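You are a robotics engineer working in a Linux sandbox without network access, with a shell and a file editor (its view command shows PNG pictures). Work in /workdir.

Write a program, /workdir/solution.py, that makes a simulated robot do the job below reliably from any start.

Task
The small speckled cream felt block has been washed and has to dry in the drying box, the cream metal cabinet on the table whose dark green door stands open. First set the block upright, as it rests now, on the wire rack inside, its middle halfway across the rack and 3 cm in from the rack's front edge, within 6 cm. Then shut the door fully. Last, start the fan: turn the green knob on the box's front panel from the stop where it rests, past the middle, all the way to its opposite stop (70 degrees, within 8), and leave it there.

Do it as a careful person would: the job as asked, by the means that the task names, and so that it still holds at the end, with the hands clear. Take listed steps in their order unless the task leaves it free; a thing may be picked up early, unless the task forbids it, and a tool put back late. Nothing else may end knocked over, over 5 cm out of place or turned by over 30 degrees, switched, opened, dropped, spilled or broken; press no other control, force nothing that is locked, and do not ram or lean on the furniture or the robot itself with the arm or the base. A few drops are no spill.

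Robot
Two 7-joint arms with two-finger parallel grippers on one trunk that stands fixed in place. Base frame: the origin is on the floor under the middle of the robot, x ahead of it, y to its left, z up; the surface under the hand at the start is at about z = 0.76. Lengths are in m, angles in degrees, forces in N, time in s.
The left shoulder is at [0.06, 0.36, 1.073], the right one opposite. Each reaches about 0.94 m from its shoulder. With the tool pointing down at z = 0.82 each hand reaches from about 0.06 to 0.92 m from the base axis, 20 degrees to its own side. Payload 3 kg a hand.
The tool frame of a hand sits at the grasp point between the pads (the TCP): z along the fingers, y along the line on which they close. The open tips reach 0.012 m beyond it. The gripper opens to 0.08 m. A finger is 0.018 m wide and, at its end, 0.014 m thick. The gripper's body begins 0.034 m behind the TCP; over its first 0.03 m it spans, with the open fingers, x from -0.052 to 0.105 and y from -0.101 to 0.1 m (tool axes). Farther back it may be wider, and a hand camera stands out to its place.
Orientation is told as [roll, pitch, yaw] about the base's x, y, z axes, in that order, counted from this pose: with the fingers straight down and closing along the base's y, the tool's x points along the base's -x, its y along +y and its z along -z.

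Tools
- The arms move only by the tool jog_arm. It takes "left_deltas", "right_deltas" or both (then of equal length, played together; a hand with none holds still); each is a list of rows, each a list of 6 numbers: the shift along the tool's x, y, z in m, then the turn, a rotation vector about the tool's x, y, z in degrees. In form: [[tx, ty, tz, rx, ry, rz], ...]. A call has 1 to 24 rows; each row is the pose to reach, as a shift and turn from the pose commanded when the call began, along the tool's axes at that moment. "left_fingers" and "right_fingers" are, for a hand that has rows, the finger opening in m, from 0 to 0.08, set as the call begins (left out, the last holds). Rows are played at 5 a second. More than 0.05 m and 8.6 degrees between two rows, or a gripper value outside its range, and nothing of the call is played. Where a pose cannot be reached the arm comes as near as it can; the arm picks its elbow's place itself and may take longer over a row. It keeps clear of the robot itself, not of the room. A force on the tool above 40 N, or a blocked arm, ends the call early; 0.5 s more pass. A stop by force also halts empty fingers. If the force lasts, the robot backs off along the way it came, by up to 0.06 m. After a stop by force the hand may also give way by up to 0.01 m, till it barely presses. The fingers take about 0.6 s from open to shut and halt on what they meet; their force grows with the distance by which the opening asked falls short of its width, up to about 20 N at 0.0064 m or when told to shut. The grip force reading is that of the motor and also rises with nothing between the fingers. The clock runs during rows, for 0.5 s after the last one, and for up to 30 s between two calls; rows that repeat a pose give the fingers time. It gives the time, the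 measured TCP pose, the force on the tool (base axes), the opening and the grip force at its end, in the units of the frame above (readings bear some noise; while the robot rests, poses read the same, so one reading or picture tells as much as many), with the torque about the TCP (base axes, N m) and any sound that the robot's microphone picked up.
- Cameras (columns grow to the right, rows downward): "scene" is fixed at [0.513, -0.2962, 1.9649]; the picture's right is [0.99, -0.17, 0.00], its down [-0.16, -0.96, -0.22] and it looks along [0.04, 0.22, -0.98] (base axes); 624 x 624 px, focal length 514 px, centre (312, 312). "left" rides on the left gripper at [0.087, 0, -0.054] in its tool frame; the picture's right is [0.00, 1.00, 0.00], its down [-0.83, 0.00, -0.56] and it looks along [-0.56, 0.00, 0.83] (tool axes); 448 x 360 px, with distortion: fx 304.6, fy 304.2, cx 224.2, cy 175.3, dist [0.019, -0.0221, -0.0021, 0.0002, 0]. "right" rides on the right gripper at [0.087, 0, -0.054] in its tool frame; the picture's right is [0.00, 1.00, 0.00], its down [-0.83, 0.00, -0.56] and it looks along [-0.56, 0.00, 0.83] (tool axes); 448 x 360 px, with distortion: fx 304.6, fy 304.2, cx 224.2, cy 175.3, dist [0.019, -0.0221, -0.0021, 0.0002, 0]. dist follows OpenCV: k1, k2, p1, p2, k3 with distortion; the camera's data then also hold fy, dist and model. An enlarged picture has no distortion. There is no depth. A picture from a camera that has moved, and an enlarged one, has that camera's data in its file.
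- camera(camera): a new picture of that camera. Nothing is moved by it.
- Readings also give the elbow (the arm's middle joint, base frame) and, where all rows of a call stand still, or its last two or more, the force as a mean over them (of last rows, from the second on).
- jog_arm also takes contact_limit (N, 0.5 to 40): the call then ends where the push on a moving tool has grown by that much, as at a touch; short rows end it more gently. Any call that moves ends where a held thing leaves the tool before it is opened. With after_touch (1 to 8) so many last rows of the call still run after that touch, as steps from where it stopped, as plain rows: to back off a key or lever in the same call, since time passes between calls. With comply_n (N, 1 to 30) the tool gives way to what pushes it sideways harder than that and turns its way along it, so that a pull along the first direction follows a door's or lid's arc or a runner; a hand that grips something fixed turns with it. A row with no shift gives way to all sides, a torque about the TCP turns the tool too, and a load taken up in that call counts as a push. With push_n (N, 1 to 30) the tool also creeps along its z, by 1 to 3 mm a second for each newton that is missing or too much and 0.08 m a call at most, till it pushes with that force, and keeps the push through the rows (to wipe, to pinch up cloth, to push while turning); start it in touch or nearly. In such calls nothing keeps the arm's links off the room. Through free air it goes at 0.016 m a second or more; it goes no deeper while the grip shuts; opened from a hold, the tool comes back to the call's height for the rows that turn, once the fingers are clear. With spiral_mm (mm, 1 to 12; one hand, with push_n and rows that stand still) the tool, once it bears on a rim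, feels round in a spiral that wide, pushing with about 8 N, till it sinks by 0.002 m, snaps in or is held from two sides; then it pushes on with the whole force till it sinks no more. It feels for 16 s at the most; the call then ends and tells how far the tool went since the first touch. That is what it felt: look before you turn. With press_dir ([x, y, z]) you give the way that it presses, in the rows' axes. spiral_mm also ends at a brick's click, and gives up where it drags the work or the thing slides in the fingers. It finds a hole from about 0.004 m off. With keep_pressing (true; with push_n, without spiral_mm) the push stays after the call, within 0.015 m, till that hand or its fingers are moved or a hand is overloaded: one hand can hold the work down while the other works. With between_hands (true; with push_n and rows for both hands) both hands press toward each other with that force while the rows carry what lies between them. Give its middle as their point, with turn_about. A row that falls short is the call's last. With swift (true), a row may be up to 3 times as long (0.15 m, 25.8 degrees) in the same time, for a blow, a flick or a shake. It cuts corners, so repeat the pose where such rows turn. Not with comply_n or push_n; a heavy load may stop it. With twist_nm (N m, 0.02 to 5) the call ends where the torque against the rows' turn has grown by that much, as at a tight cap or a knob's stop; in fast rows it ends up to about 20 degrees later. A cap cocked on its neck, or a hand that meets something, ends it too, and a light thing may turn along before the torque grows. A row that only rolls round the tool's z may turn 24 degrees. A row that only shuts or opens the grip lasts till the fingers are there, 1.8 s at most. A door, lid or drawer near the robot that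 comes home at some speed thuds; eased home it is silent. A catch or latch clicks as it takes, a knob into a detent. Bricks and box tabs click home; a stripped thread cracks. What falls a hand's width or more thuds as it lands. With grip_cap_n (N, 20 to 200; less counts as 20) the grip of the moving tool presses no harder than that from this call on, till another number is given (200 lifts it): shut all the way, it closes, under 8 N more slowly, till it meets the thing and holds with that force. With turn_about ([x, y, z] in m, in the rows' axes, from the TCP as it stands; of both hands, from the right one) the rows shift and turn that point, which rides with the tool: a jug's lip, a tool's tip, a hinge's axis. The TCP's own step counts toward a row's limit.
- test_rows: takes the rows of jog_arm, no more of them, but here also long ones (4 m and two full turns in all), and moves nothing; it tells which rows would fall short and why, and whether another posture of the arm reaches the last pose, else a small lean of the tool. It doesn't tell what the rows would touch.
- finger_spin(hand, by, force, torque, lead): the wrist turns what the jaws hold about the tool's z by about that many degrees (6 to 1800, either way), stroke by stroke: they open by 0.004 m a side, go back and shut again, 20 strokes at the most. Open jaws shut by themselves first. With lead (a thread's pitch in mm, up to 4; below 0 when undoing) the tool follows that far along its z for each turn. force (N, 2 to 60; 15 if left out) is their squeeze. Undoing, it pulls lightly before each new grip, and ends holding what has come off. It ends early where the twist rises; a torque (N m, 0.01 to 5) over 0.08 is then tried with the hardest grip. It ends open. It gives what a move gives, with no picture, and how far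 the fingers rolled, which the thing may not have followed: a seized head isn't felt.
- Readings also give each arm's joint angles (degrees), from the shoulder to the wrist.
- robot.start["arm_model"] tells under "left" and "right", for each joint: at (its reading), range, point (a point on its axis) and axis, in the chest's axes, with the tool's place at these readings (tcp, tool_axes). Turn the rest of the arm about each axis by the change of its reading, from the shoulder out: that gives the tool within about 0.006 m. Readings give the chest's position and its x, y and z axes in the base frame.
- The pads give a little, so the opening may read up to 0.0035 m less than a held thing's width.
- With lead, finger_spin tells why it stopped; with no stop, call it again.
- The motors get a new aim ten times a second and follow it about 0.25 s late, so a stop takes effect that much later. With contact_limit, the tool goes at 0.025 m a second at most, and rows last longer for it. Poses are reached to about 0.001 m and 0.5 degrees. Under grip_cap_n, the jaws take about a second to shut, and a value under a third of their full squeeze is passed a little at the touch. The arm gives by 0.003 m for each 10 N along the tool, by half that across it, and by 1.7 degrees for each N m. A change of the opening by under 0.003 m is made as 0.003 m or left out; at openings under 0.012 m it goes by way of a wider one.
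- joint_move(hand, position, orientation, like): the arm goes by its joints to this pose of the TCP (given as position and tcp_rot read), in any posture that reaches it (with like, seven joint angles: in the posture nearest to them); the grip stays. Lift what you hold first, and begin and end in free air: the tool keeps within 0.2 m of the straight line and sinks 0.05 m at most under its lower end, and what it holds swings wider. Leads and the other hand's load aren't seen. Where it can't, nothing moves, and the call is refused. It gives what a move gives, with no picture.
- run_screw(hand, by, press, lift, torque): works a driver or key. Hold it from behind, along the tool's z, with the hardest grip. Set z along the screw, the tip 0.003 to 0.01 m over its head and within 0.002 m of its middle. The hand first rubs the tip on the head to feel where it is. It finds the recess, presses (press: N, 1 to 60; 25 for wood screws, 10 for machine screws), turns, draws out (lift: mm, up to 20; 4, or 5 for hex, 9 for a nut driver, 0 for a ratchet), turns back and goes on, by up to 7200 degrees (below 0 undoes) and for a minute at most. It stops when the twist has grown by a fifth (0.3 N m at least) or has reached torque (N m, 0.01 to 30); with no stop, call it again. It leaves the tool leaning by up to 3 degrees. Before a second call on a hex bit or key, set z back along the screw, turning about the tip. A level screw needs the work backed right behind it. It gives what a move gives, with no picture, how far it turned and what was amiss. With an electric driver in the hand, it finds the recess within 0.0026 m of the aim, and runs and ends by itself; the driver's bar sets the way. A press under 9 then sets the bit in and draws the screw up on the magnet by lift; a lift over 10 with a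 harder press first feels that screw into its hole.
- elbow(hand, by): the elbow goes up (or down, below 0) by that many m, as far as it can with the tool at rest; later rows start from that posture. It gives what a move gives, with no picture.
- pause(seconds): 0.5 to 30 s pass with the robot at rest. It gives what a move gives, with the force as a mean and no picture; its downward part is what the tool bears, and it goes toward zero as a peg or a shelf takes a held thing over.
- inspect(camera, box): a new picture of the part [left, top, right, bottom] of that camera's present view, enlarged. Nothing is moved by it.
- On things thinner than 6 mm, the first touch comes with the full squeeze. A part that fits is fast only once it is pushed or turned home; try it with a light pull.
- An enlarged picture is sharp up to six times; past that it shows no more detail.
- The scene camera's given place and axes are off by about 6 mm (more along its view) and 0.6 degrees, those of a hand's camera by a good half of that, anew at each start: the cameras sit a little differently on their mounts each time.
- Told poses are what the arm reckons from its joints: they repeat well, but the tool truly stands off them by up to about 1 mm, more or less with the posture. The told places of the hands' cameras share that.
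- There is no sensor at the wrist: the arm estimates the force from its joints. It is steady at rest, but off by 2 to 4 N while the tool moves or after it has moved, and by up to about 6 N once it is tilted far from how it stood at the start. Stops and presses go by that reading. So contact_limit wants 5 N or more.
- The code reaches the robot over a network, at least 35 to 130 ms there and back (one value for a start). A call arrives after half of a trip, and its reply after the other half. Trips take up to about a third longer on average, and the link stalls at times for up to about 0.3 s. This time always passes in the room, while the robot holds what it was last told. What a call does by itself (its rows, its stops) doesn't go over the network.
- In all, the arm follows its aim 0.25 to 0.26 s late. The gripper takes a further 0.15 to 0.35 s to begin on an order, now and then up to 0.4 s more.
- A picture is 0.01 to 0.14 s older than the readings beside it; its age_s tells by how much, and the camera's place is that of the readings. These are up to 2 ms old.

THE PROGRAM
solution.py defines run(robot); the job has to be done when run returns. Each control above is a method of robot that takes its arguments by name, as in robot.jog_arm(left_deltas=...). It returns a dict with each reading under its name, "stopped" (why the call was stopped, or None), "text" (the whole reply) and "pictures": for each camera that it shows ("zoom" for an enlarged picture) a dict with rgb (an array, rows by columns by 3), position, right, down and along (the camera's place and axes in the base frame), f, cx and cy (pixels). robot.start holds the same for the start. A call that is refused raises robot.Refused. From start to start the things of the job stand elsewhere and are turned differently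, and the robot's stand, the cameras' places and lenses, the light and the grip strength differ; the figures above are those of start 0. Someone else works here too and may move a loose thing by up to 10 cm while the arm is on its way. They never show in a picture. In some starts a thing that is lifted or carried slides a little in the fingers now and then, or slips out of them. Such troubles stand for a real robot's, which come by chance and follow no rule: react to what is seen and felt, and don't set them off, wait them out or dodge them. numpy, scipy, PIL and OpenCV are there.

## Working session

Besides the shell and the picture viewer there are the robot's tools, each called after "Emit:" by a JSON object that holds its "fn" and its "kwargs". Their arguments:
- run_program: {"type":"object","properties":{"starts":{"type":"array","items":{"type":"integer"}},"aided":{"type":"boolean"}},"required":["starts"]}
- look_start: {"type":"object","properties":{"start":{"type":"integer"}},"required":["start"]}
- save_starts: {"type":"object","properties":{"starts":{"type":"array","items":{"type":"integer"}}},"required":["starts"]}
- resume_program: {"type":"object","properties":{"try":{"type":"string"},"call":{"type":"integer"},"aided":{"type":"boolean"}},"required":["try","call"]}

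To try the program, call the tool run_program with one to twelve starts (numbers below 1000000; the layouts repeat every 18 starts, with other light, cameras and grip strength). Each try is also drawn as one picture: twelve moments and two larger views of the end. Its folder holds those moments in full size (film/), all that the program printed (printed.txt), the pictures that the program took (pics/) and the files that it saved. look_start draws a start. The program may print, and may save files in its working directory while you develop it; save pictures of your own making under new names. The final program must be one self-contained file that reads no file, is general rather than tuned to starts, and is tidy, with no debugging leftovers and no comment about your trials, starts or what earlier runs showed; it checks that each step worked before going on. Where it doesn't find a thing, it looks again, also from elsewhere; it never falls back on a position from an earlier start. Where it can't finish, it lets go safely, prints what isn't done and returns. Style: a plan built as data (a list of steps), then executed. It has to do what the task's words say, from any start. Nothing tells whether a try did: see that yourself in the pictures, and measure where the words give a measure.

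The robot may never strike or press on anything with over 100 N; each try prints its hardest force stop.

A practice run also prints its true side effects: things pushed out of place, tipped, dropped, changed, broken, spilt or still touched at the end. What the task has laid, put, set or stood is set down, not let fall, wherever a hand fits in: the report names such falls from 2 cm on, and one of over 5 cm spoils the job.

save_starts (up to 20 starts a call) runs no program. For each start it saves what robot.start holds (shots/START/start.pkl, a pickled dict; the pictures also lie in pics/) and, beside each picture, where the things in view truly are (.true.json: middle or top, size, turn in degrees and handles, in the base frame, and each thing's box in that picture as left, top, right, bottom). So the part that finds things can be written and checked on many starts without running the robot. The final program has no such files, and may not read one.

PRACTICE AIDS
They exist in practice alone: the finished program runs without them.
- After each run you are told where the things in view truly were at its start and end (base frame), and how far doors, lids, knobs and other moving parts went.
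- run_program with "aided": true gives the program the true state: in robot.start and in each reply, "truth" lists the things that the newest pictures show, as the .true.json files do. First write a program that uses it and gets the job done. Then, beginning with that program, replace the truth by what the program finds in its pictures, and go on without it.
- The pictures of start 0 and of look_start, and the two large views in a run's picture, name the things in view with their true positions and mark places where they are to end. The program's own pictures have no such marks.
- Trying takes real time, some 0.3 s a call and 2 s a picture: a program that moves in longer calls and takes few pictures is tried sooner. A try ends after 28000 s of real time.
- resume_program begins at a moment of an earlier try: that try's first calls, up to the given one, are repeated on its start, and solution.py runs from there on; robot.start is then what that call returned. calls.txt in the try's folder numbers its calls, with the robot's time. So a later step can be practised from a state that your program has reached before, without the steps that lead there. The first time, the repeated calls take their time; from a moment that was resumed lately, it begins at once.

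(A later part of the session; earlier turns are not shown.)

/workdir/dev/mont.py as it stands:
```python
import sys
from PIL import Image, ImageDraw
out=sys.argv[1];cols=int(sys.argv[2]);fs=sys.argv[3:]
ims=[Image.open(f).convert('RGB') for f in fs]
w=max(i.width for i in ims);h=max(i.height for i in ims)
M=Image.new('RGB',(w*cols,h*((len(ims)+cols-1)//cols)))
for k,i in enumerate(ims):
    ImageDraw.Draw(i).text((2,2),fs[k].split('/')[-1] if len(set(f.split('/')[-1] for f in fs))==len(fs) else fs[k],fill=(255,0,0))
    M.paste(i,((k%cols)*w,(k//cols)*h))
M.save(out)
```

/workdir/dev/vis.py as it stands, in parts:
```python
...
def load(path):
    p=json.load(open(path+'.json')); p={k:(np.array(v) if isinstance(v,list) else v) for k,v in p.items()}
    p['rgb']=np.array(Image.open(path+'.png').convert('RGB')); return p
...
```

```bash
cd /workdir; ls; ls dev runs; cat dev/lib1.py; cat dev/aid1.py
```

```text
dev
pics
runs
shots
solution.py
start0
tab.py
dev:
aid1.py
base.py
chk.py
coll.py
kin.py
lib1.py
mont.py
t1.py
t2.py
t3.py
t4.py
t5.py
vis.py

runs:
002_start8
003_start8
004_start5
005_start5
006_start5
007_start5
import numpy as np, pickle, json
from scipy.spatial.transform import Rotation as Rot
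from scipy.optimize import least_squares
R0=np.diag([-1.,1.,-1.])
def unit(v):
    v=np.asarray(v,float); return v/np.linalg.norm(v)
def rpy2R(rpy): return Rot.from_euler('xyz',rpy,degrees=True).as_matrix()@R0
def R2rpy(R): return Rot.from_matrix(R@R0).as_euler('xyz',degrees=True)
def tool_R(heading,tilt,roll=0.):
    return (Rot.from_euler('z',heading,degrees=True)*Rot.from_euler('y',-tilt,degrees=True)).as_matrix()@R0@Rot.from_euler('z',roll,degrees=True).as_matrix()
class Kin:
    def __init__(s,start,hand):
        m=start['arm_model'][hand]
        s.at=np.array(m['at']);s.rng=np.array(m['range']);s.pt=np.array(m['point'])+start['chest position'];s.ax=np.array([unit(a) for a in m['axis']])
        s.tcp=np.array(m['tcp'])+start['chest position'];s.R=np.array(m['tool_axes']).T
    def fk(s,q):
        R=np.eye(3);t=np.zeros(3);P=[];A=[]
        for i in range(7):
            p=R@s.pt[i]+t;a=R@s.ax[i];P.append(p);A.append(a)
            Q=Rot.from_rotvec(a*np.radians(q[i]-s.at[i])).as_matrix()
            R=Q@R;t=Q@(t-p)+p
        return R@s.tcp+t,R@s.R,np.array(P),np.array(A)
    def ik(s,p,R,q0,w,margin=12):
        q0=np.array(q0,float)
        def f(q):
            x,Q,P,A=s.fk(q)
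            lim=np.maximum(0,margin-np.minimum(q-s.rng[:,0],s.rng[:,1]-q))
            return np.concatenate([(x-p)*300,Rot.from_matrix(R@Q.T).as_rotvec()*100,lim*0.02,(q-q0)*np.array(w)*0.002])
        r=least_squares(f,np.clip(q0,s.rng[:,0]+2,s.rng[:,1]-2),bounds=(s.rng[:,0]+1,s.rng[:,1]-1),max_nfev=100)
        return r.x,np.linalg.norm(r.fun[:6])/300
class B:
    def __init__(s,robot):
        s.r=robot; s.s=robot.start; s.n=0; s.T={}; s.up(robot.start); s.cmd={h:s.pose(h) for h in ('left','right')}; s.log=[]
    def up(s,d):
        if 'right_position' in d: s.s=d
        for t in (d.get('truth') or []): s.T[t['name']]=t
        return d
    def pose(s,h): return np.array(s.s[h+'_position']),rpy2R(s.s[h+'_tcp_rot'])
    def note(s,h,tag,p,R):
        o=s.s;p0,Q=s.pose(h)
        extra=[l for l in o['text'].split('\n') if not l.startswith(('left_','right_','chest','time','right joints','left joints'))]
        print('%-8s t=%.1f'%(tag,o['time_s']),h,np.round(p,3),'err',np.round((p0-p)*1000,1),round(np.degrees(Rot.from_matrix(Q.T@R).magnitude()),1),np.round(o[h+'_joint angles']).astype(int),'F',o[h+'_force'],'T',o[h+'_wrist_torque'],'op',o[h+'_opening'],o[h+'_finger_force'],extra or '')
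        s.log.append((tag,h,o[h+'_joint angles'])); pickle.dump(s.log,open('log.pkl','wb'))
    def path(s,h,poses,tag='',step=0.03,ang=7,chunk=24,fingers=None,**kw):
        p0,Q=s.cmd[h]; rows=[]
        for p,R in poses:
            p=np.array(p,float); R=Q if R is None else R
            w=Rot.from_matrix(Q.T@R).as_rotvec()
            n=max(1,int(np.ceil(max(np.linalg.norm(p-p0)/step,np.degrees(np.linalg.norm(w))/ang))))
            rows+=[(p0+(p-p0)*(i+1)/n,Q@Rot.from_rotvec(w*(i+1)/n).as_matrix()) for i in range(n)]
            p0,Q=p,R
        if fingers is not None: kw[h+'_fingers']=fingers
        for k in range(0,len(rows),chunk):
            p0,Q=s.cmd[h]; part=rows[k:k+chunk]
            D=[[float(x) for x in np.r_[Q.T@(p-p0),Rot.from_matrix(Q.T@R).as_rotvec(degrees=True)]] for p,R in part]
            o=s.up(s.r.jog_arm(**{h+'_deltas':D},**kw))
            s.note(h,tag,*part[-1])
            m=s.pose(h)
            off=np.linalg.norm(m[0]-part[-1][0])>0.006 or Rot.from_matrix(m[1].T@part[-1][1]).magnitude()>0.04
            s.cmd[h]=m if (o['stopped'] or off or 'comply_n' in kw or 'push_n' in kw) else part[-1]
            if o['stopped']: break
        return o
    def move(s,h,p,R=None,tag='',**kw): return s.path(h,[(p,R)],tag,**kw)
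    def grip(s,h,w,n=1,**kw): return s.path(h,[s.cmd[h]]*n,'grip',fingers=w,**kw)
    def jmove(s,h,p,R,like,tag='jmove'):
        o=s.up(s.r.joint_move(hand=h,position=[float(x) for x in p],orientation=[float(x) for x in R2rpy(R)],like=[float(x) for x in like]))
        print('like',np.round(like));s.note(h,tag,p,R); s.cmd[h]=s.pose(h)
    def snap(s,cam,box=None):
        o=s.up(s.r.camera(camera=cam) if box is None else s.r.inspect(camera=cam,box=box))
        return o['pictures'][cam if box is None else 'zoom']
def wrap(a,m=360): return (a+m/2)%m-m/2
import numpy as np, pickle, json
from scipy.spatial.transform import Rotation as Rot
from scipy.optimize import least_squares
R0=np.diag([-1.,1.,-1.])
def unit(v):
    v=np.asarray(v,float); return v/np.linalg.norm(v)
def rpy2R(rpy): return Rot.from_euler('xyz',rpy,degrees=True).as_matrix()@R0
def R2rpy(R): return Rot.from_matrix(R@R0).as_euler('xyz',degrees=True)
def tool_R(heading,tilt,roll=0.):
    return (Rot.from_euler('z',heading,degrees=True)*Rot.from_euler('y',-tilt,degrees=True)).as_matrix()@R0@Rot.from_euler('z',roll,degrees=True).as_matrix()
class Kin:
    def __init__(s,start,hand):
        m=start['arm_model'][hand]
        s.at=np.array(m['at']);s.rng=np.array(m['range']);s.pt=np.array(m['point'])+start['chest position'];s.ax=np.array([unit(a) for a in m['axis']])
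        s.tcp=np.array(m['tcp'])+start['chest position'];s.R=np.array(m['tool_axes']).T
    def fk(s,q):
        R=np.eye(3);t=np.zeros(3);P=[];A=[]
        for i in range(7):
            p=R@s.pt[i]+t;a=R@s.ax[i];P.append(p);A.append(a)
            Q=Rot.from_rotvec(a*np.radians(q[i]-s.at[i])).as_matrix()
            R=Q@R;t=Q@(t-p)+p
        return R@s.tcp+t,R@s.R,np.array(P),np.array(A)
    def ik(s,p,R,q0,w,margin=12):
        q0=np.array(q0,float)
        def f(q):
            x,Q,P,A=s.fk(q)
            lim=np.maximum(0,margin-np.minimum(q-s.rng[:,0],s.rng[:,1]-q))
            return np.concatenate([(x-p)*300,Rot.from_matrix(R@Q.T).as_rotvec()*100,lim*0.02,(q-q0)*np.array(w)*0.002])
        r=least_squares(f,np.clip(q0,s.rng[:,0]+2,s.rng[:,1]-2),bounds=(s.rng[:,0]+1,s.rng[:,1]-1),max_nfev=100)
        return r.x,np.linalg.norm(r.fun[:6])/300
class B:
    def __init__(s,robot):
        s.r=robot; s.s=robot.start; s.n=0; s.T={}; s.up(robot.start); s.cmd={h:s.pose(h) for h in ('left','right')}; s.log=[]
    def up(s,d):
        if 'right_position' in d: s.s=d
        for t in (d.get('truth') or []): s.T[t['name']]=t
        return d
    def pose(s,h): return np.array(s.s[h+'_position']),rpy2R(s.s[h+'_tcp_rot'])
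    def note(s,h,tag,p,R):
        o=s.s;p0,Q=s.pose(h)
        extra=[l for l in o['text'].split('\n') if not l.startswith(('left_','right_','chest','time','right joints','left joints'))]
        print('%-8s t=%.1f'%(tag,o['time_s']),h,np.round(p,3),'err',np.round((p0-p)*1000,1),round(np.degrees(Rot.from_matrix(Q.T@R).magnitude()),1),np.round(o[h+'_joint angles']).astype(int),'F',o[h+'_force'],'T',o[h+'_wrist_torque'],'op',o[h+'_opening'],o[h+'_finger_force'],extra or '')
        s.log.append((tag,h,o[h+'_joint angles'])); pickle.dump(s.log,open('log.pkl','wb'))
    def path(s,h,poses,tag='',step=0.03,ang=7,chunk=24,fingers=None,**kw):
        p0,Q=s.cmd[h]; rows=[]
        for p,R in poses:
            p=np.array(p,float); R=Q if R is None else R
            w=Rot.from_matrix(Q.T@R).as_rotvec()
            n=max(1,int(np.ceil(max(np.linalg.norm(p-p0)/step,np.degrees(np.linalg.norm(w))/ang))))
            rows+=[(p0+(p-p0)*(i+1)/n,Q@Rot.from_rotvec(w*(i+1)/n).as_matrix()) for i in range(n)]
            p0,Q=p,R
        if fingers is not None: kw[h+'_fingers']=fingers
        for k in range(0,len(rows),chunk):
            p0,Q=s.cmd[h]; part=rows[k:k+chunk]
            D=[[float(x) for x in np.r_[Q.T@(p-p0),Rot.from_matrix(Q.T@R).as_rotvec(degrees=True)]] for p,R in part]
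            o=s.up(s.r.jog_arm(**{h+'_deltas':D},**kw))
            s.note(h,tag,*part[-1])
            m=s.pose(h)
            off=np.linalg.norm(m[0]-part[-1][0])>0.006 or Rot.from_matrix(m[1].T@part[-1][1]).magnitude()>0.04
            s.cmd[h]=m if (o['stopped'] or off or 'comply_n' in kw or 'push_n' in kw) else part[-1]
            if o['stopped']: break
        return o
    def move(s,h,p,R=None,tag='',**kw): return s.path(h,[(p,R)],tag,**kw)
    def grip(s,h,w,n=1,**kw): return s.path(h,[s.cmd[h]]*n,'grip',fingers=w,**kw)
    def jmove(s,h,p,R,like,tag='jmove'):
        o=s.up(s.r.joint_move(hand=h,position=[float(x) for x in p],orientation=[float(x) for x in R2rpy(R)],like=[float(x) for x in like]))
        print('like',np.round(like));s.note(h,tag,p,R); s.cmd[h]=s.pose(h)
    def snap(s,cam,box=None):
        o=s.up(s.r.camera(camera=cam) if box is None else s.r.inspect(camera=cam,box=box))
        return o['pictures'][cam if box is None else 'zoom']
def wrap(a,m=360): return (a+m/2)%m-m/2
def run(robot):
    b=B(robot); K=Kin(robot.start,'right')
    O=np.array([*b.T['drying box door']['pivot'][:2],0.76])
    b.log.append(('O','O',O))
    b.move('left',[0.3,0.5,1.15],tag='park',step=0.045)
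    b.snap('scene')
    blk=b.T['felt block']; c=np.array(blk['centre'])
    head=wrap(blk['yaw']-30,180)+30
    p,_=b.pose('right')
    b.path('right',[([p[0],p[1],max(p[2],1.07)],None),([c[0],c[1],1.07],tool_R(head,0)),(c+[0,0,0.12],None)],'hover',step=0.045,ang=8)
    b.snap('right'); print(b.T['felt block'],c)
    c=np.array(b.T['felt block']['centre']); head=wrap(b.T['felt block']['yaw']-head,180)+head
    b.path('right',[(c+[0,0,0.06],tool_R(head,0))],'near')
    b.snap('right');b.snap('right',[124,100,324,260])
    b.move('right',c+[0,0,0.003],tag='down',step=0.015)
    b.grip('right',0.0); b.snap('right')
    b.move('right',c+[0,0,0.035],tag='lift',step=0.015)
    z=0.05
    b.path('right',[(O+[-0.38,0.15,z],tool_R(0,0)),(O+[-0.38,-0.2,z],None),(O+[-0.25,-0.21,z],None),(O+[-0.075,-0.2,z],tool_R(15,0))],'ferry',chunk=6)
    b.snap('right')
    b.move('right',O+[-0.075,-0.2,0.015],tag='set',step=0.01,contact_limit=6)
    b.grip('right',0.08)
    b.path('right',[(O+[-0.075,-0.2,0.06],None),(O+[-0.16,-0.22,0.2],None)],'up')
    b.snap('right'); blk=b.T['felt block']; c=np.array(blk['centre']); print(blk)
    R=tool_R(15,39,180)
    goal=O+[0.054,-0.132,0.071]
    bearing=np.degrees(np.arctan2(goal[1]+0.36,goal[0]-0.06))
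    q5=-35-0.8*(15-bearing)
    q,e=K.ik(goal,R,[0,60,20,70,q5,5,-170-q5],[0,0,0,0,10,0,0]); print('place posture',q.round(0),e)
    pre=c-R[:,2]*0.08
    way=[goal,O+[-0.05,-0.132,0.073],c+[0,0,0.055],c,pre]
    for u,v in zip(way,way[1:]):
        for t in (0.25,0.5,0.75,1): q,e=K.ik(u+(v-u)*t,R,q,[1]*7,margin=8)
        print('posture',q.round(0),e)
    hi=pre+[-0.05,-0.02,0.12]
    b.move('right',hi,tag='up')
    b.path('right',[(hi+[0,0,0.1],None),(hi+[0,0,0.1],tool_R(80,0)),(hi+[0,0,0.1],tool_R(160,0))],'roll',ang=8)
    b.jmove('right',pre,R,q)
    b.snap('right')
    g=c+[0,0,0.004]-0.008*unit([R[0,2],R[1,2],0])
    b.move('right',g,tag='in',step=0.015)
    b.grip('right',0.0); b.snap('right')
    b.path('right',[(g+[0,0,0.055],None),(O+[-0.05,-0.132,0.073],None)],'mouth',step=0.02,chunk=4)
    b.snap('right')
    b.path('right',[(O+[0.054,-0.132,0.071],None)],'insert',step=0.02,chunk=3)
    b.snap('right')
    b.move('right',O+[0.054,-0.132,0.055],tag='place',step=0.005,contact_limit=6)
    b.grip('right',0.08); b.snap('right')
    b.path('right',[(O+[0.03,-0.135,0.08],None),(O+[-0.06,-0.15,0.1],None)],'out',step=0.02,chunk=4)
    b.snap('right'); print(b.T['felt block'])
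    b.path('right',[(O+[-0.16,-0.2,0.2],None),(O+[-0.2,-0.2,0.33],None)],'out',chunk=4)
    def push(th,r=0.22,off=0.0,z=0.225):
        t=np.radians(th); tilt=40*min(1,max(0,1-th/88))
        lead=0.009*np.cos(np.radians(tilt))+0.012*np.sin(np.radians(tilt))
        return O+r*np.array([-np.sin(t),-np.cos(t),0])+(lead+off)*np.array([-np.cos(t),np.sin(t),0])+[0,0,z],tool_R(-th,tilt)
    p,R=push(88,off=0.025,z=0.32)
    q,e=K.ik(p,R,[20,30,0,100,0,50,90],[0,0,1,0,0,0,0])
    b.jmove('right',p,R,q)
    b.path('right',[push(88,off=0.025)],'door0',fingers=0.0)
    b.snap('right')
    for a in (88,66,44):
        b.path('right',[push(t) for t in np.arange(a,a-22,-4.)],'door'); b.snap('scene'); print(b.T['drying box door']['now'])
    b.path('right',[push(t) for t in np.arange(22,5,-3.)],'door'); b.snap('scene'); print(b.T['drying box door']['now'])
    b.path('right',[push(3)],'door',step=0.003); b.snap('scene'); print(b.T['drying box door']['now'])
    b.path('right',[push(0,off=-0.012)],'shut',step=0.003,contact_limit=10); b.snap('scene'); print(b.T['drying box door'])
    b.path('right',[push(0,off=0.04),push(0,off=0.15,z=0.26)],'back',fingers=0.08); b.snap('scene'); print(b.T['drying box door'])
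    b.snap('right')
    b.move('left',O+[-0.1,0.25,0.3],tool_R(-90,20),tag='look')
    b.snap('left');b.snap('left',[124,100,324,260])
```

```bash
cd /workdir; cat solution.py; cat dev/vis.py; cat dev/coll.py; cat dev/chk.py; cat dev/kin.py; cat tab.py
```

```text
import numpy as np, pickle, json
from scipy.spatial.transform import Rotation as Rot
from scipy.optimize import least_squares
R0=np.diag([-1.,1.,-1.])
def unit(v):
    v=np.asarray(v,float); return v/np.linalg.norm(v)
def rpy2R(rpy): return Rot.from_euler('xyz',rpy,degrees=True).as_matrix()@R0
def R2rpy(R): return Rot.from_matrix(R@R0).as_euler('xyz',degrees=True)
def tool_R(heading,tilt,roll=0.):
    return (Rot.from_euler('z',heading,degrees=True)*Rot.from_euler('y',-tilt,degrees=True)).as_matrix()@R0@Rot.from_euler('z',roll,degrees=True).as_matrix()
class Kin:
    def __init__(s,start,hand):
        m=start['arm_model'][hand]
        s.at=np.array(m['at']);s.rng=np.array(m['range']);s.pt=np.array(m['point'])+start['chest position'];s.ax=np.array([unit(a) for a in m['axis']])
        s.tcp=np.array(m['tcp'])+start['chest position'];s.R=np.array(m['tool_axes']).T
    def fk(s,q):
        R=np.eye(3);t=np.zeros(3);P=[];A=[]
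        for i in range(7):
            p=R@s.pt[i]+t;a=R@s.ax[i];P.append(p);A.append(a)
            Q=Rot.from_rotvec(a*np.radians(q[i]-s.at[i])).as_matrix()
            R=Q@R;t=Q@(t-p)+p
        return R@s.tcp+t,R@s.R,np.array(P),np.array(A)
    def ik(s,p,R,q0,w,margin=12):
        q0=np.array(q0,float)
        def f(q):
            x,Q,P,A=s.fk(q)
            lim=np.maximum(0,margin-np.minimum(q-s.rng[:,0],s.rng[:,1]-q))
            return np.concatenate([(x-p)*300,Rot.from_matrix(R@Q.T).as_rotvec()*100,lim*0.02,(q-q0)*np.array(w)*0.002])
        r=least_squares(f,np.clip(q0,s.rng[:,0]+2,s.rng[:,1]-2),bounds=(s.rng[:,0]+1,s.rng[:,1]-1),max_nfev=100)
        return r.x,np.linalg.norm(r.fun[:6])/300
class B:
    def __init__(s,robot):
        s.r=robot; s.s=robot.start; s.n=0; s.T={}; s.up(robot.start); s.cmd={h:s.pose(h) for h in ('left','right')}; s.log=[]
    def up(s,d):
        if 'right_position' in d: s.s=d
        for t in (d.get('truth') or []): s.T[t['name']]=t
        return d
    def pose(s,h): return np.array(s.s[h+'_position']),rpy2R(s.s[h+'_tcp_rot'])
    def note(s,h,tag,p,R):
        o=s.s;p0,Q=s.pose(h)
        extra=[l for l in o['text'].split('\n') if not l.startswith(('left_','right_','chest','time','right joints','left joints'))]
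        print('%-8s t=%.1f'%(tag,o['time_s']),h,np.round(p,3),'err',np.round((p0-p)*1000,1),round(np.degrees(Rot.from_matrix(Q.T@R).magnitude()),1),np.round(o[h+'_joint angles']).astype(int),'F',o[h+'_force'],'T',o[h+'_wrist_torque'],'op',o[h+'_opening'],o[h+'_finger_force'],extra or '')
        s.log.append((tag,h,o[h+'_joint angles'])); pickle.dump(s.log,open('log.pkl','wb'))
    def path(s,h,poses,tag='',step=0.03,ang=7,chunk=24,fingers=None,**kw):
        p0,Q=s.cmd[h]; rows=[]
        for p,R in poses:
            p=np.array(p,float); R=Q if R is None else R
            w=Rot.from_matrix(Q.T@R).as_rotvec()
            n=max(1,int(np.ceil(max(np.linalg.norm(p-p0)/step,np.degrees(np.linalg.norm(w))/ang))))
            rows+=[(p0+(p-p0)*(i+1)/n,Q@Rot.from_rotvec(w*(i+1)/n).as_matrix()) for i in range(n)]
            p0,Q=p,R
        if fingers is not None: kw[h+'_fingers']=fingers
        for k in range(0,len(rows),chunk):
            p0,Q=s.cmd[h]; part=rows[k:k+chunk]
            D=[[float(x) for x in np.r_[Q.T@(p-p0),Rot.from_matrix(Q.T@R).as_rotvec(degrees=True)]] for p,R in part]
            o=s.up(s.r.jog_arm(**{h+'_deltas':D},**kw))
            s.note(h,tag,*part[-1])
            m=s.pose(h)
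            off=np.linalg.norm(m[0]-part[-1][0])>0.006 or Rot.from_matrix(m[1].T@part[-1][1]).magnitude()>0.04
            s.cmd[h]=m if (o['stopped'] or off or 'comply_n' in kw or 'push_n' in kw) else part[-1]
            if o['stopped']: break
        return o
    def move(s,h,p,R=None,tag='',**kw): return s.path(h,[(p,R)],tag,**kw)
    def grip(s,h,w,n=1,**kw): return s.path(h,[s.cmd[h]]*n,'grip',fingers=w,**kw)
    def jmove(s,h,p,R,like,tag='jmove'):
        o=s.up(s.r.joint_move(hand=h,position=[float(x) for x in p],orientation=[float(x) for x in R2rpy(R)],like=[float(x) for x in like]))
        print('like',np.round(like));s.note(h,tag,p,R); s.cmd[h]=s.pose(h)
    def snap(s,cam,box=None):
        o=s.up(s.r.camera(camera=cam) if box is None else s.r.inspect(camera=cam,box=box))
        return o['pictures'][cam if box is None else 'zoom']
def wrap(a,m=360): return (a+m/2)%m-m/2
def run(robot):
    b=B(robot); K=Kin(robot.start,'right')
    O=np.array([0.846,-0.032,0.76])
    b.log.append(('O','O',O))
    def kp(out,roll): return O+[0.014-out,-0.322,0.08],tool_R(0,90,180+roll)
    def knob():
        b.snap('right'); print('knob',b.T['drying box knob']['now'])
    b.path('right',[kp(0.07,-27)],'k',fingers=0.05); knob()
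    b.path('right',[kp(0.027,-27)],'k',step=0.01,contact_limit=8); knob()
    b.grip('right',0.0); knob()
    for r in (-17,-7,3,13,27):
        b.path('right',[kp(0.027,r)],'kturn',ang=4,twist_nm=0.5); knob()
    b.grip('right',0.05); knob()
    b.path('right',[kp(0.027,-10)],'k'); knob()
    b.grip('right',0.0); knob()
    b.path('right',[kp(0.027,12)],'kturn',ang=2,twist_nm=0.5); knob()
    b.grip('right',0.05); knob()
    b.path('right',[kp(0.07,0)],'k'); knob()
import numpy as np, cv2, json, pickle
from PIL import Image
def load(path):
    p=json.load(open(path+'.json')); p={k:(np.array(v) if isinstance(v,list) else v) for k,v in p.items()}
    p['rgb']=np.array(Image.open(path+'.png').convert('RGB')); return p
def proj(p,X):
    d=np.asarray(X,float)-p['position']; z=d@p['along']; x=d@p['right']/z; y=d@p['down']/z
    if p.get('dist') is not None:
        k1,k2,p1,p2,k3=p['dist']; r=x*x+y*y; g=1+r*(k1+r*(k2+r*k3))
        x,y=x*g+2*p1*x*y+p2*(r+2*x*x),y*g+p1*(r+2*y*y)+2*p2*x*y
    return np.stack([p['cx']+p['f']*x,p['cy']+p.get('fy',p['f'])*y],-1)
def ray(p,uv):
    x=(uv[0]-p['cx'])/p['f'];y=(uv[1]-p['cy'])/p.get('fy',p['f'])
    if p.get('dist') is not None:
        x,y=cv2.undistortPoints(np.array([[[x,y]]]),np.eye(3),np.array(p['dist']))[0,0]
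    d=p['along']+x*p['right']+y*p['down'];return d/np.linalg.norm(d)
def rect(p,O,U,V,ur,vr,res,grid=0.02):
    u=np.arange(ur[0],ur[1],res);v=np.arange(vr[0],vr[1],res)
    X=np.array(O)+u[None,:,None]*np.array(U)+v[:,None,None]*np.array(V)
    m=proj(p,X).astype(np.float32)
    im=cv2.remap(p['rgb'],m[...,0],m[...,1],cv2.INTER_CUBIC)
    if grid:
        for a in np.arange(np.ceil(ur[0]/grid)*grid,ur[1],grid):
            i=int(round((a-ur[0])/res)); cv2.putText(im,'%d'%round(a*100),(i-8,12),0,0.35,(255,0,0))
            for b in np.arange(np.ceil(vr[0]/grid)*grid,vr[1],grid):
                j=int(round((b-vr[0])/res)); cv2.circle(im,(i,j),1,(255,0,0),-1)
                cv2.putText(im,'%d'%round(b*100),(0,j+4),0,0.35,(255,0,0))
    return im
# offline clearance model (development only)
import numpy as np, pickle
from kin import *
from scipy.optimize import least_squares
d0=pickle.load(open('/workdir/shots/0/start.pkl','rb'))
ARM={h:Arm(d0,h) for h in ('left','right')}
def spheres(q,hand='right',opening=0.08):
    x,R,P,A=ARM[hand].fk(q)
    sg=1 if hand=='right' else -1
    S=[]
    W=P[4];z5=A[4]*sg;y5=A[5]*(1 if hand=='right' else 1)
    for y,z,r in [(0,0,.055),(0.03,0,.055),(0.08,0,.052),(0,-0.22,.06),(0,-0.30,.06),(0.05,-0.18,.045),(0.08,-0.14,.035),(0.09,-0.10,.035),(0.095,-0.05,.035)]:
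        S.append(('l5',W+y*y5+z*z5,r))
    for y in (-0.06,0,0.06): S.append(('elbow',P[3]+y*A[3],0.062))
    for t in (0.3,0.6,0.9): S.append(('upper',P[0]+t*(P[2]-P[0]),0.065))
    for z in (-0.24,-0.21,-0.18,-0.15,-0.12): S.append(('l7',x+R[:,2]*z,0.047))
    S.append(('l6',0.5*(W+x-0.207*R[:,2]),0.05))
    for y in np.linspace(-0.083,0.083,7):
        S.append(('hand',x+R@[0,y,-0.052],0.019));S.append(('hand',x+R@[0,y,-0.09],0.021))
    for y in (-0.012,0.012):
        for z in (-0.05,-0.077): S.append(('black',x+R@[-0.046,y,z],0.009))
    S.append(('cam',x+R@[0.094,0,-0.066],0.021))
    return [s[0] for s in S],np.array([s[1] for s in S]),np.array([s[2] for s in S])
def sdbox(P,lo,hi):
    q=np.maximum(np.array(lo)-P,P-np.array(hi));return np.linalg.norm(np.maximum(q,0),axis=1)+np.minimum(q.max(1),0)
def clear(q,piv,door=88,hand='right',detail=False):
    N,C,r=spheres(q,hand);P=C-[piv[0],piv[1],0.76]
    D={'table':P[:,2],'wall':P[:,1]+0.52,
       'top':sdbox(P,[.014,-.37,.228],[.3,0,.24]),'left':sdbox(P,[.014,-.008,0],[.3,0,.24]),'panel':sdbox(P,[.014,-.37,0],[.3,-.268,.24]),'floor':sdbox(P,[.014,-.37,0],[.3,0,.036])}
    t=np.radians(door);Q=np.c_[P@[-np.sin(t),-np.cos(t),0],P@[-np.cos(t),np.sin(t),0],P[:,2]]
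    D['door']=sdbox(Q,[0,-.012,.016],[.274,0.001,.238]);D['handle']=sdbox(Q,[.248,0,.05],[.26,.042,.2])
    if detail: return {k:(round(float((v-r).min()),3),N[int((v-r).argmin())]) for k,v in D.items() if (v-r).min()<detail}
    return np.concatenate([v-r for v in D.values()])
def solve(p,R,q0,hand='right',piv=None,door=88,margin=12):
    a=ARM[hand]
    def f(q):
        x,Q,P,A=a.fk(q)
        lim=np.maximum(0,margin-np.minimum(q-a.rng[:,0],a.rng[:,1]-q))
        r=[(x-p)*300,Rot.from_matrix(R@Q.T).as_rotvec()*100,lim*0.02,[q[2]*0.002]]
        if piv is not None: r.append(np.maximum(0,0.04-clear(q,piv,door,hand))*3)
        return np.concatenate(r)
    s=least_squares(f,np.clip(q0,a.rng[:,0]+2,a.rng[:,1]-2),bounds=(a.rng[:,0]+1,a.rng[:,1]-1),max_nfev=100)
    return s.x,np.linalg.norm(s.fun[:6])/300
PIVS=[(0.896,-0.082),(0.846,-0.032),(0.746,-0.132),(0.746,-0.332),(0.796,-0.382),(0.896,-0.282)]
import sys,pickle
sys.path.insert(0,'/workdir/dev')
from coll import *
for run in sys.argv[1:]:
    L=pickle.load(open(run+'/log.pkl','rb'));O=None
    for tag,h,q in L:
        if tag=='O':O=q;continue
        if O is None: continue
        if tag.startswith(('door','shut')): continue
        c=clear(np.array(q),O,hand=h,detail=0.03,door=0 if tag.startswith(('back','k')) else 88)
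        if c: print(run,tag,np.round(q).astype(int),c)
import numpy as np
from scipy.spatial.transform import Rotation as Rot
R0=np.diag([-1.,1.,-1.])
def unit(v):
    v=np.asarray(v,float); return v/np.linalg.norm(v)
def rpy2R(rpy): return Rot.from_euler('xyz',rpy,degrees=True).as_matrix()@R0
def R2rpy(R): return Rot.from_matrix(R@R0).as_euler('xyz',degrees=True)
def tool_R(heading,tilt,roll=180.):
    return (Rot.from_euler('z',heading,degrees=True)*Rot.from_euler('y',-tilt,degrees=True)).as_matrix()@R0@Rot.from_euler('z',roll,degrees=True).as_matrix()
class Arm:
    def __init__(s,start,hand):
        m=start['arm_model'][hand]
        s.at=np.array(m['at']);s.rng=np.array(m['range']);s.pt=np.array(m['point'])+start['chest position'];s.ax=np.array([unit(a) for a in m['axis']])
        s.tcp=np.array(m['tcp'])+start['chest position'];s.R=np.array(m['tool_axes']).T
    def fk(s,q):
        R=np.eye(3);t=np.zeros(3);P=[];A=[]
        for i in range(7):
            p=R@s.pt[i]+t;a=R@s.ax[i];P.append(p);A.append(a)
            Q=Rot.from_rotvec(a*np.radians(q[i]-s.at[i])).as_matrix()
            R=Q@R;t=Q@(t-p)+p
        return R@s.tcp+t,R@s.R,np.array(P),np.array(A)
    def ik(s,p,R,q0,it=100):
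        q=np.array(q0,float)
        for _ in range(it):
            x,Q,P,A=s.fk(q)
            e=np.r_[p-x,0.3*Rot.from_matrix(R@Q.T).as_rotvec()]
            if np.linalg.norm(e)<1e-4:break
            J=np.r_[np.cross(A,x-P).T,0.3*A.T]
            d=J.T@np.linalg.solve(J@J.T+1e-4*np.eye(6),e)
            d*=min(1,0.3/np.abs(d).max())
            q=np.clip(q+np.degrees(d),s.rng[:,0]+2,s.rng[:,1]-2)
        return q,np.linalg.norm(e)
import json,pickle,numpy as np,sys
for s in map(int,sys.argv[1:]):
    d=pickle.load(open(f'shots/{s}/start.pkl','rb'))
    T={}
    for c in ['scene','left','right']:
        for t in json.load(open(f'shots/{s}/pics/000_{c}.true.json'))['things']: T[t['name']]=t
    b=T.get('felt block');do=T.get('drying box door');k=T.get('drying box knob')
    print(s,'blk',b and (b['centre'],b['yaw'],b['size']),'\n   door',do and (do['pivot'],do['now'],do['handles'],do['centre']),'\n   knob',k and (k['pivot'],k['axis'],k['now'],k['shut_open']))
    p=d['pictures']['scene']
    print('   L',d['left_position'],d['left_tcp_rot'],'R',d['right_position'],d['right_tcp_rot'],'chest',d['chest position'],'cam',p['position'],p['f'],p['rgb'].shape, d['pictures']['left']['f'])
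    print('   ', {n:t['centre'] for n,t in T.items() if 'box' not in n and 'felt' not in n})
```

```bash
cd /workdir; python3 dev/mont.py /tmp/m.png 3 shots/{0,3,4,9,13,16}/pics/000_scene.png; ls runs/005_start5/pics runs/006_start5/pics runs/007_start5/pics | head -120; python3 - <<'E'
import json
t=json.load(open('/workdir/shots/0/pics/000_scene.true.json'))
for x in t['things']: print(x)
print(json.load(open('/workdir/shots/0/pics/000_scene.json')))
print(json.load(open('/workdir/shots/0/pics/000_right.json')))
E
```

```text
runs/005_start5/pics:
000_left.json
000_left.png
000_right.json
000_right.png
000_scene.json
000_scene.png
002_scene.json
002_scene.png
004_right.json
004_right.png
007_right.json
007_right.png
008_zoom.json
008_zoom.png
011_right.json
011_right.png
023_right.json
023_right.png
028_right.json
028_right.png
034_right.json
034_right.png
038_right.json
038_right.png
041_right.json
041_right.png
045_right.json
045_right.png
048_right.json
048_right.png
052_right.json
052_right.png
059_right.json
059_right.png
061_scene.json
061_scene.png
063_scene.json
063_scene.png
065_scene.json
065_scene.png
067_scene.json
067_scene.png
069_scene.json
069_scene.png
071_scene.json
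071_scene.png
073_scene.json
073_scene.png
074_right.json
074_right.png
076_left.json
076_left.png
077_zoom.json
077_zoom.png

runs/006_start5/pics:
079_right.json
079_right.png
080_zoom.json
080_zoom.png
085_right.json
085_right.png
086_scene.json
086_scene.png
088_right.json
088_right.png
089_scene.json
089_scene.png

runs/007_start5/pics:
091_right.json
091_right.png
094_right.json
094_right.png
096_right.json
096_right.png
098_right.json
098_right.png
100_right.json
100_right.png
103_right.json
103_right.png
105_right.json
105_right.png
107_right.json
107_right.png
109_right.json
109_right.png
112_right.json
112_right.png
114_right.json
114_right.png
116_right.json
116_right.png
118_right.json
118_right.png
121_right.json
121_right.png
{'name': 'felt block', 'centre': [0.393, 0.249, 0.774], 'size': [0.05, 0.04, 0.028], 'yaw': -85.0, 'tilt': 0, 'foot_top_z': [0.76, 0.788], 'box': [215, 206, 236, 231]}
{'name': 'drying box door', 'centre': [0.752, -0.092, 0.887], 'handles': [[0.641, -0.055, 0.887]], 'moves': 'turns', 'axis': [0.0, 0.0, -1.0], 'pivot': [0.896, -0.082, 0.776], 'now': 88.0, 'shut_open': [0.0, 110.0], 'box': [342, 289, 485, 341]}
{'name': 'drying box knob', 'centre': [0.894, -0.404, 0.84], 'handles': [[0.89, -0.404, 0.84]], 'moves': 'turns', 'axis': [1.0, 0.0, 0.0], 'pivot': [0.91, -0.404, 0.84], 'now': -35.0, 'shut_open': [-35.0, 35.0], 'box': [489, 446, 504, 462]}
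{'name': 'wooden plaque', 'centre': [0.695, 0.12, 0.768], 'size': [0.17, 0.11, 0.016], 'yaw': -81.0, 'tilt': 0, 'foot_top_z': [0.76, 0.776], 'box': [322, 211, 387, 287]}
{'name': 'berry coaster', 'centre': [0.705, 0.305, 0.767], 'size': [0.095, 0.095, 0.014], 'yaw': -10.0, 'tilt': 0, 'foot_top_z': [0.76, 0.774], 'box': [326, 162, 363, 199]}
{'name': 'blue flower coaster', 'centre': [0.67, 0.415, 0.767], 'size': [0.095, 0.095, 0.014], 'yaw': -50.0, 'tilt': 0, 'foot_top_z': [0.76, 0.774], 'box': [319, 127, 342, 162]}
{'name': 'sponge', 'centre': [0.85, 0.045, 0.776], 'corners': [[0.899, 0.067, 0.763], [0.811, 0.082, 0.763], [0.801, 0.023, 0.777], [0.889, 0.008, 0.789]], 'top_z': 0.792, 'box': [402, 252, 445, 281]}
{'name': 'wax tin', 'centre': [0.85, 0.245, 0.77], 'size': [0.072, 0.072, 0.02], 'yaw': -90.0, 'tilt': 0, 'foot_top_z': [0.76, 0.78], 'box': [391, 178, 421, 207]}
{'position': [0.513, -0.2962, 1.9649], 'right': [0.9858, -0.1678, 0.0], 'down': [-0.1637, -0.9618, -0.2194], 'along': [0.0368, 0.2162, -0.9756], 'f': 513.8, 'cx': 312.0, 'cy': 312.0, 'age_s': 0.103}
{'position': [0.3564, -0.2759, 1.0804], 'right': [-0.0008, 1.0, 0.0005], 'down': [0.8271, 0.0003, 0.562], 'along': [0.562, 0.0008, -0.8271], 'f': 304.6, 'cx': 224.2, 'cy': 175.3, 'fy': 304.2, 'dist': [0.019, -0.0221, -0.0021, 0.0002, 0], 'model': 'radial', 'age_s': 0.046}
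```

View /tmp/m.png

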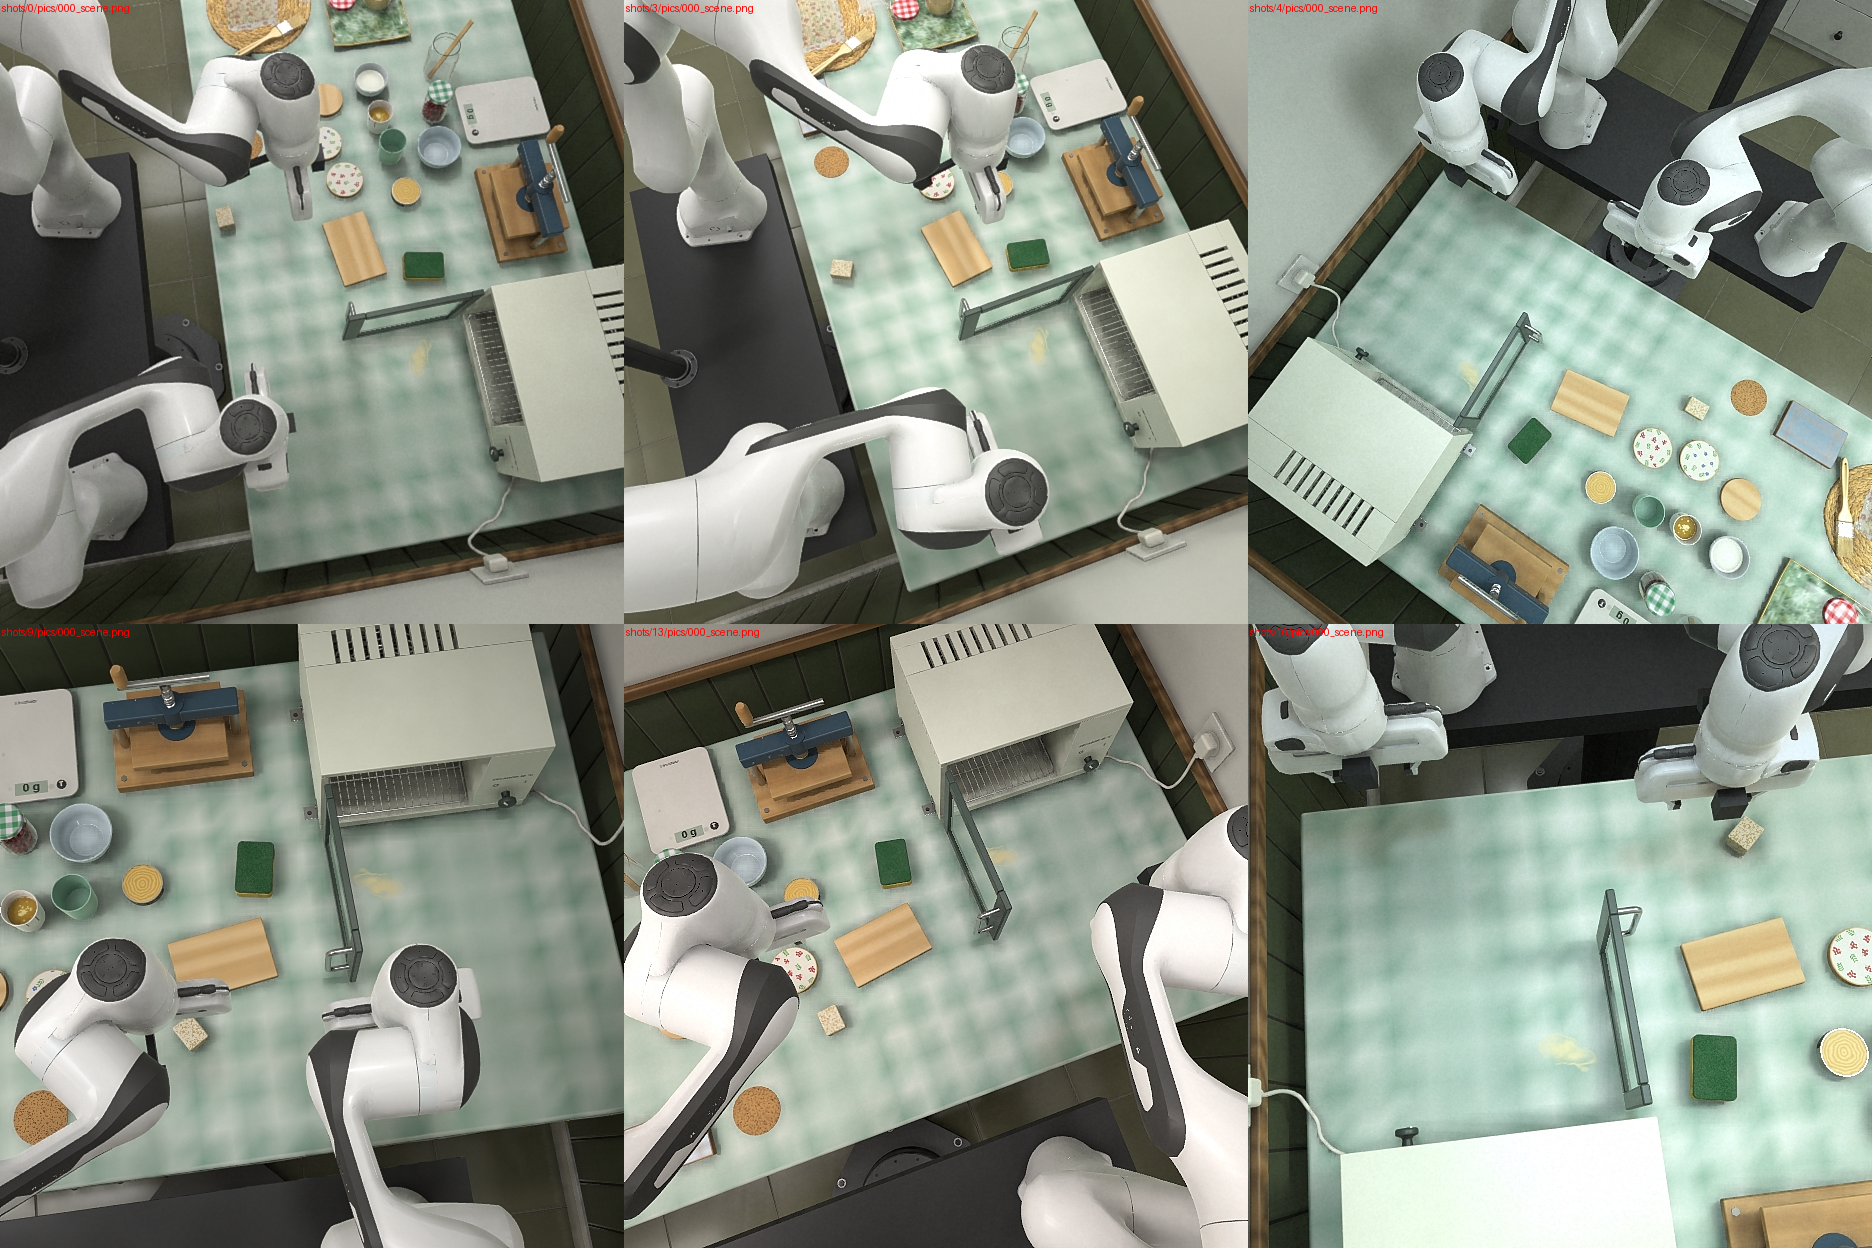

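```bash
cd /workdir; python3 dev/mont.py /tmp/m.png 4 runs/005_start5/pics/{004,007,011,023,028,034,038,041,045,048,052,059,074}_right.png runs/006_start5/pics/{079,085}_right.png runs/007_start5/pics/121_right.png
```

```text
(no output)
```

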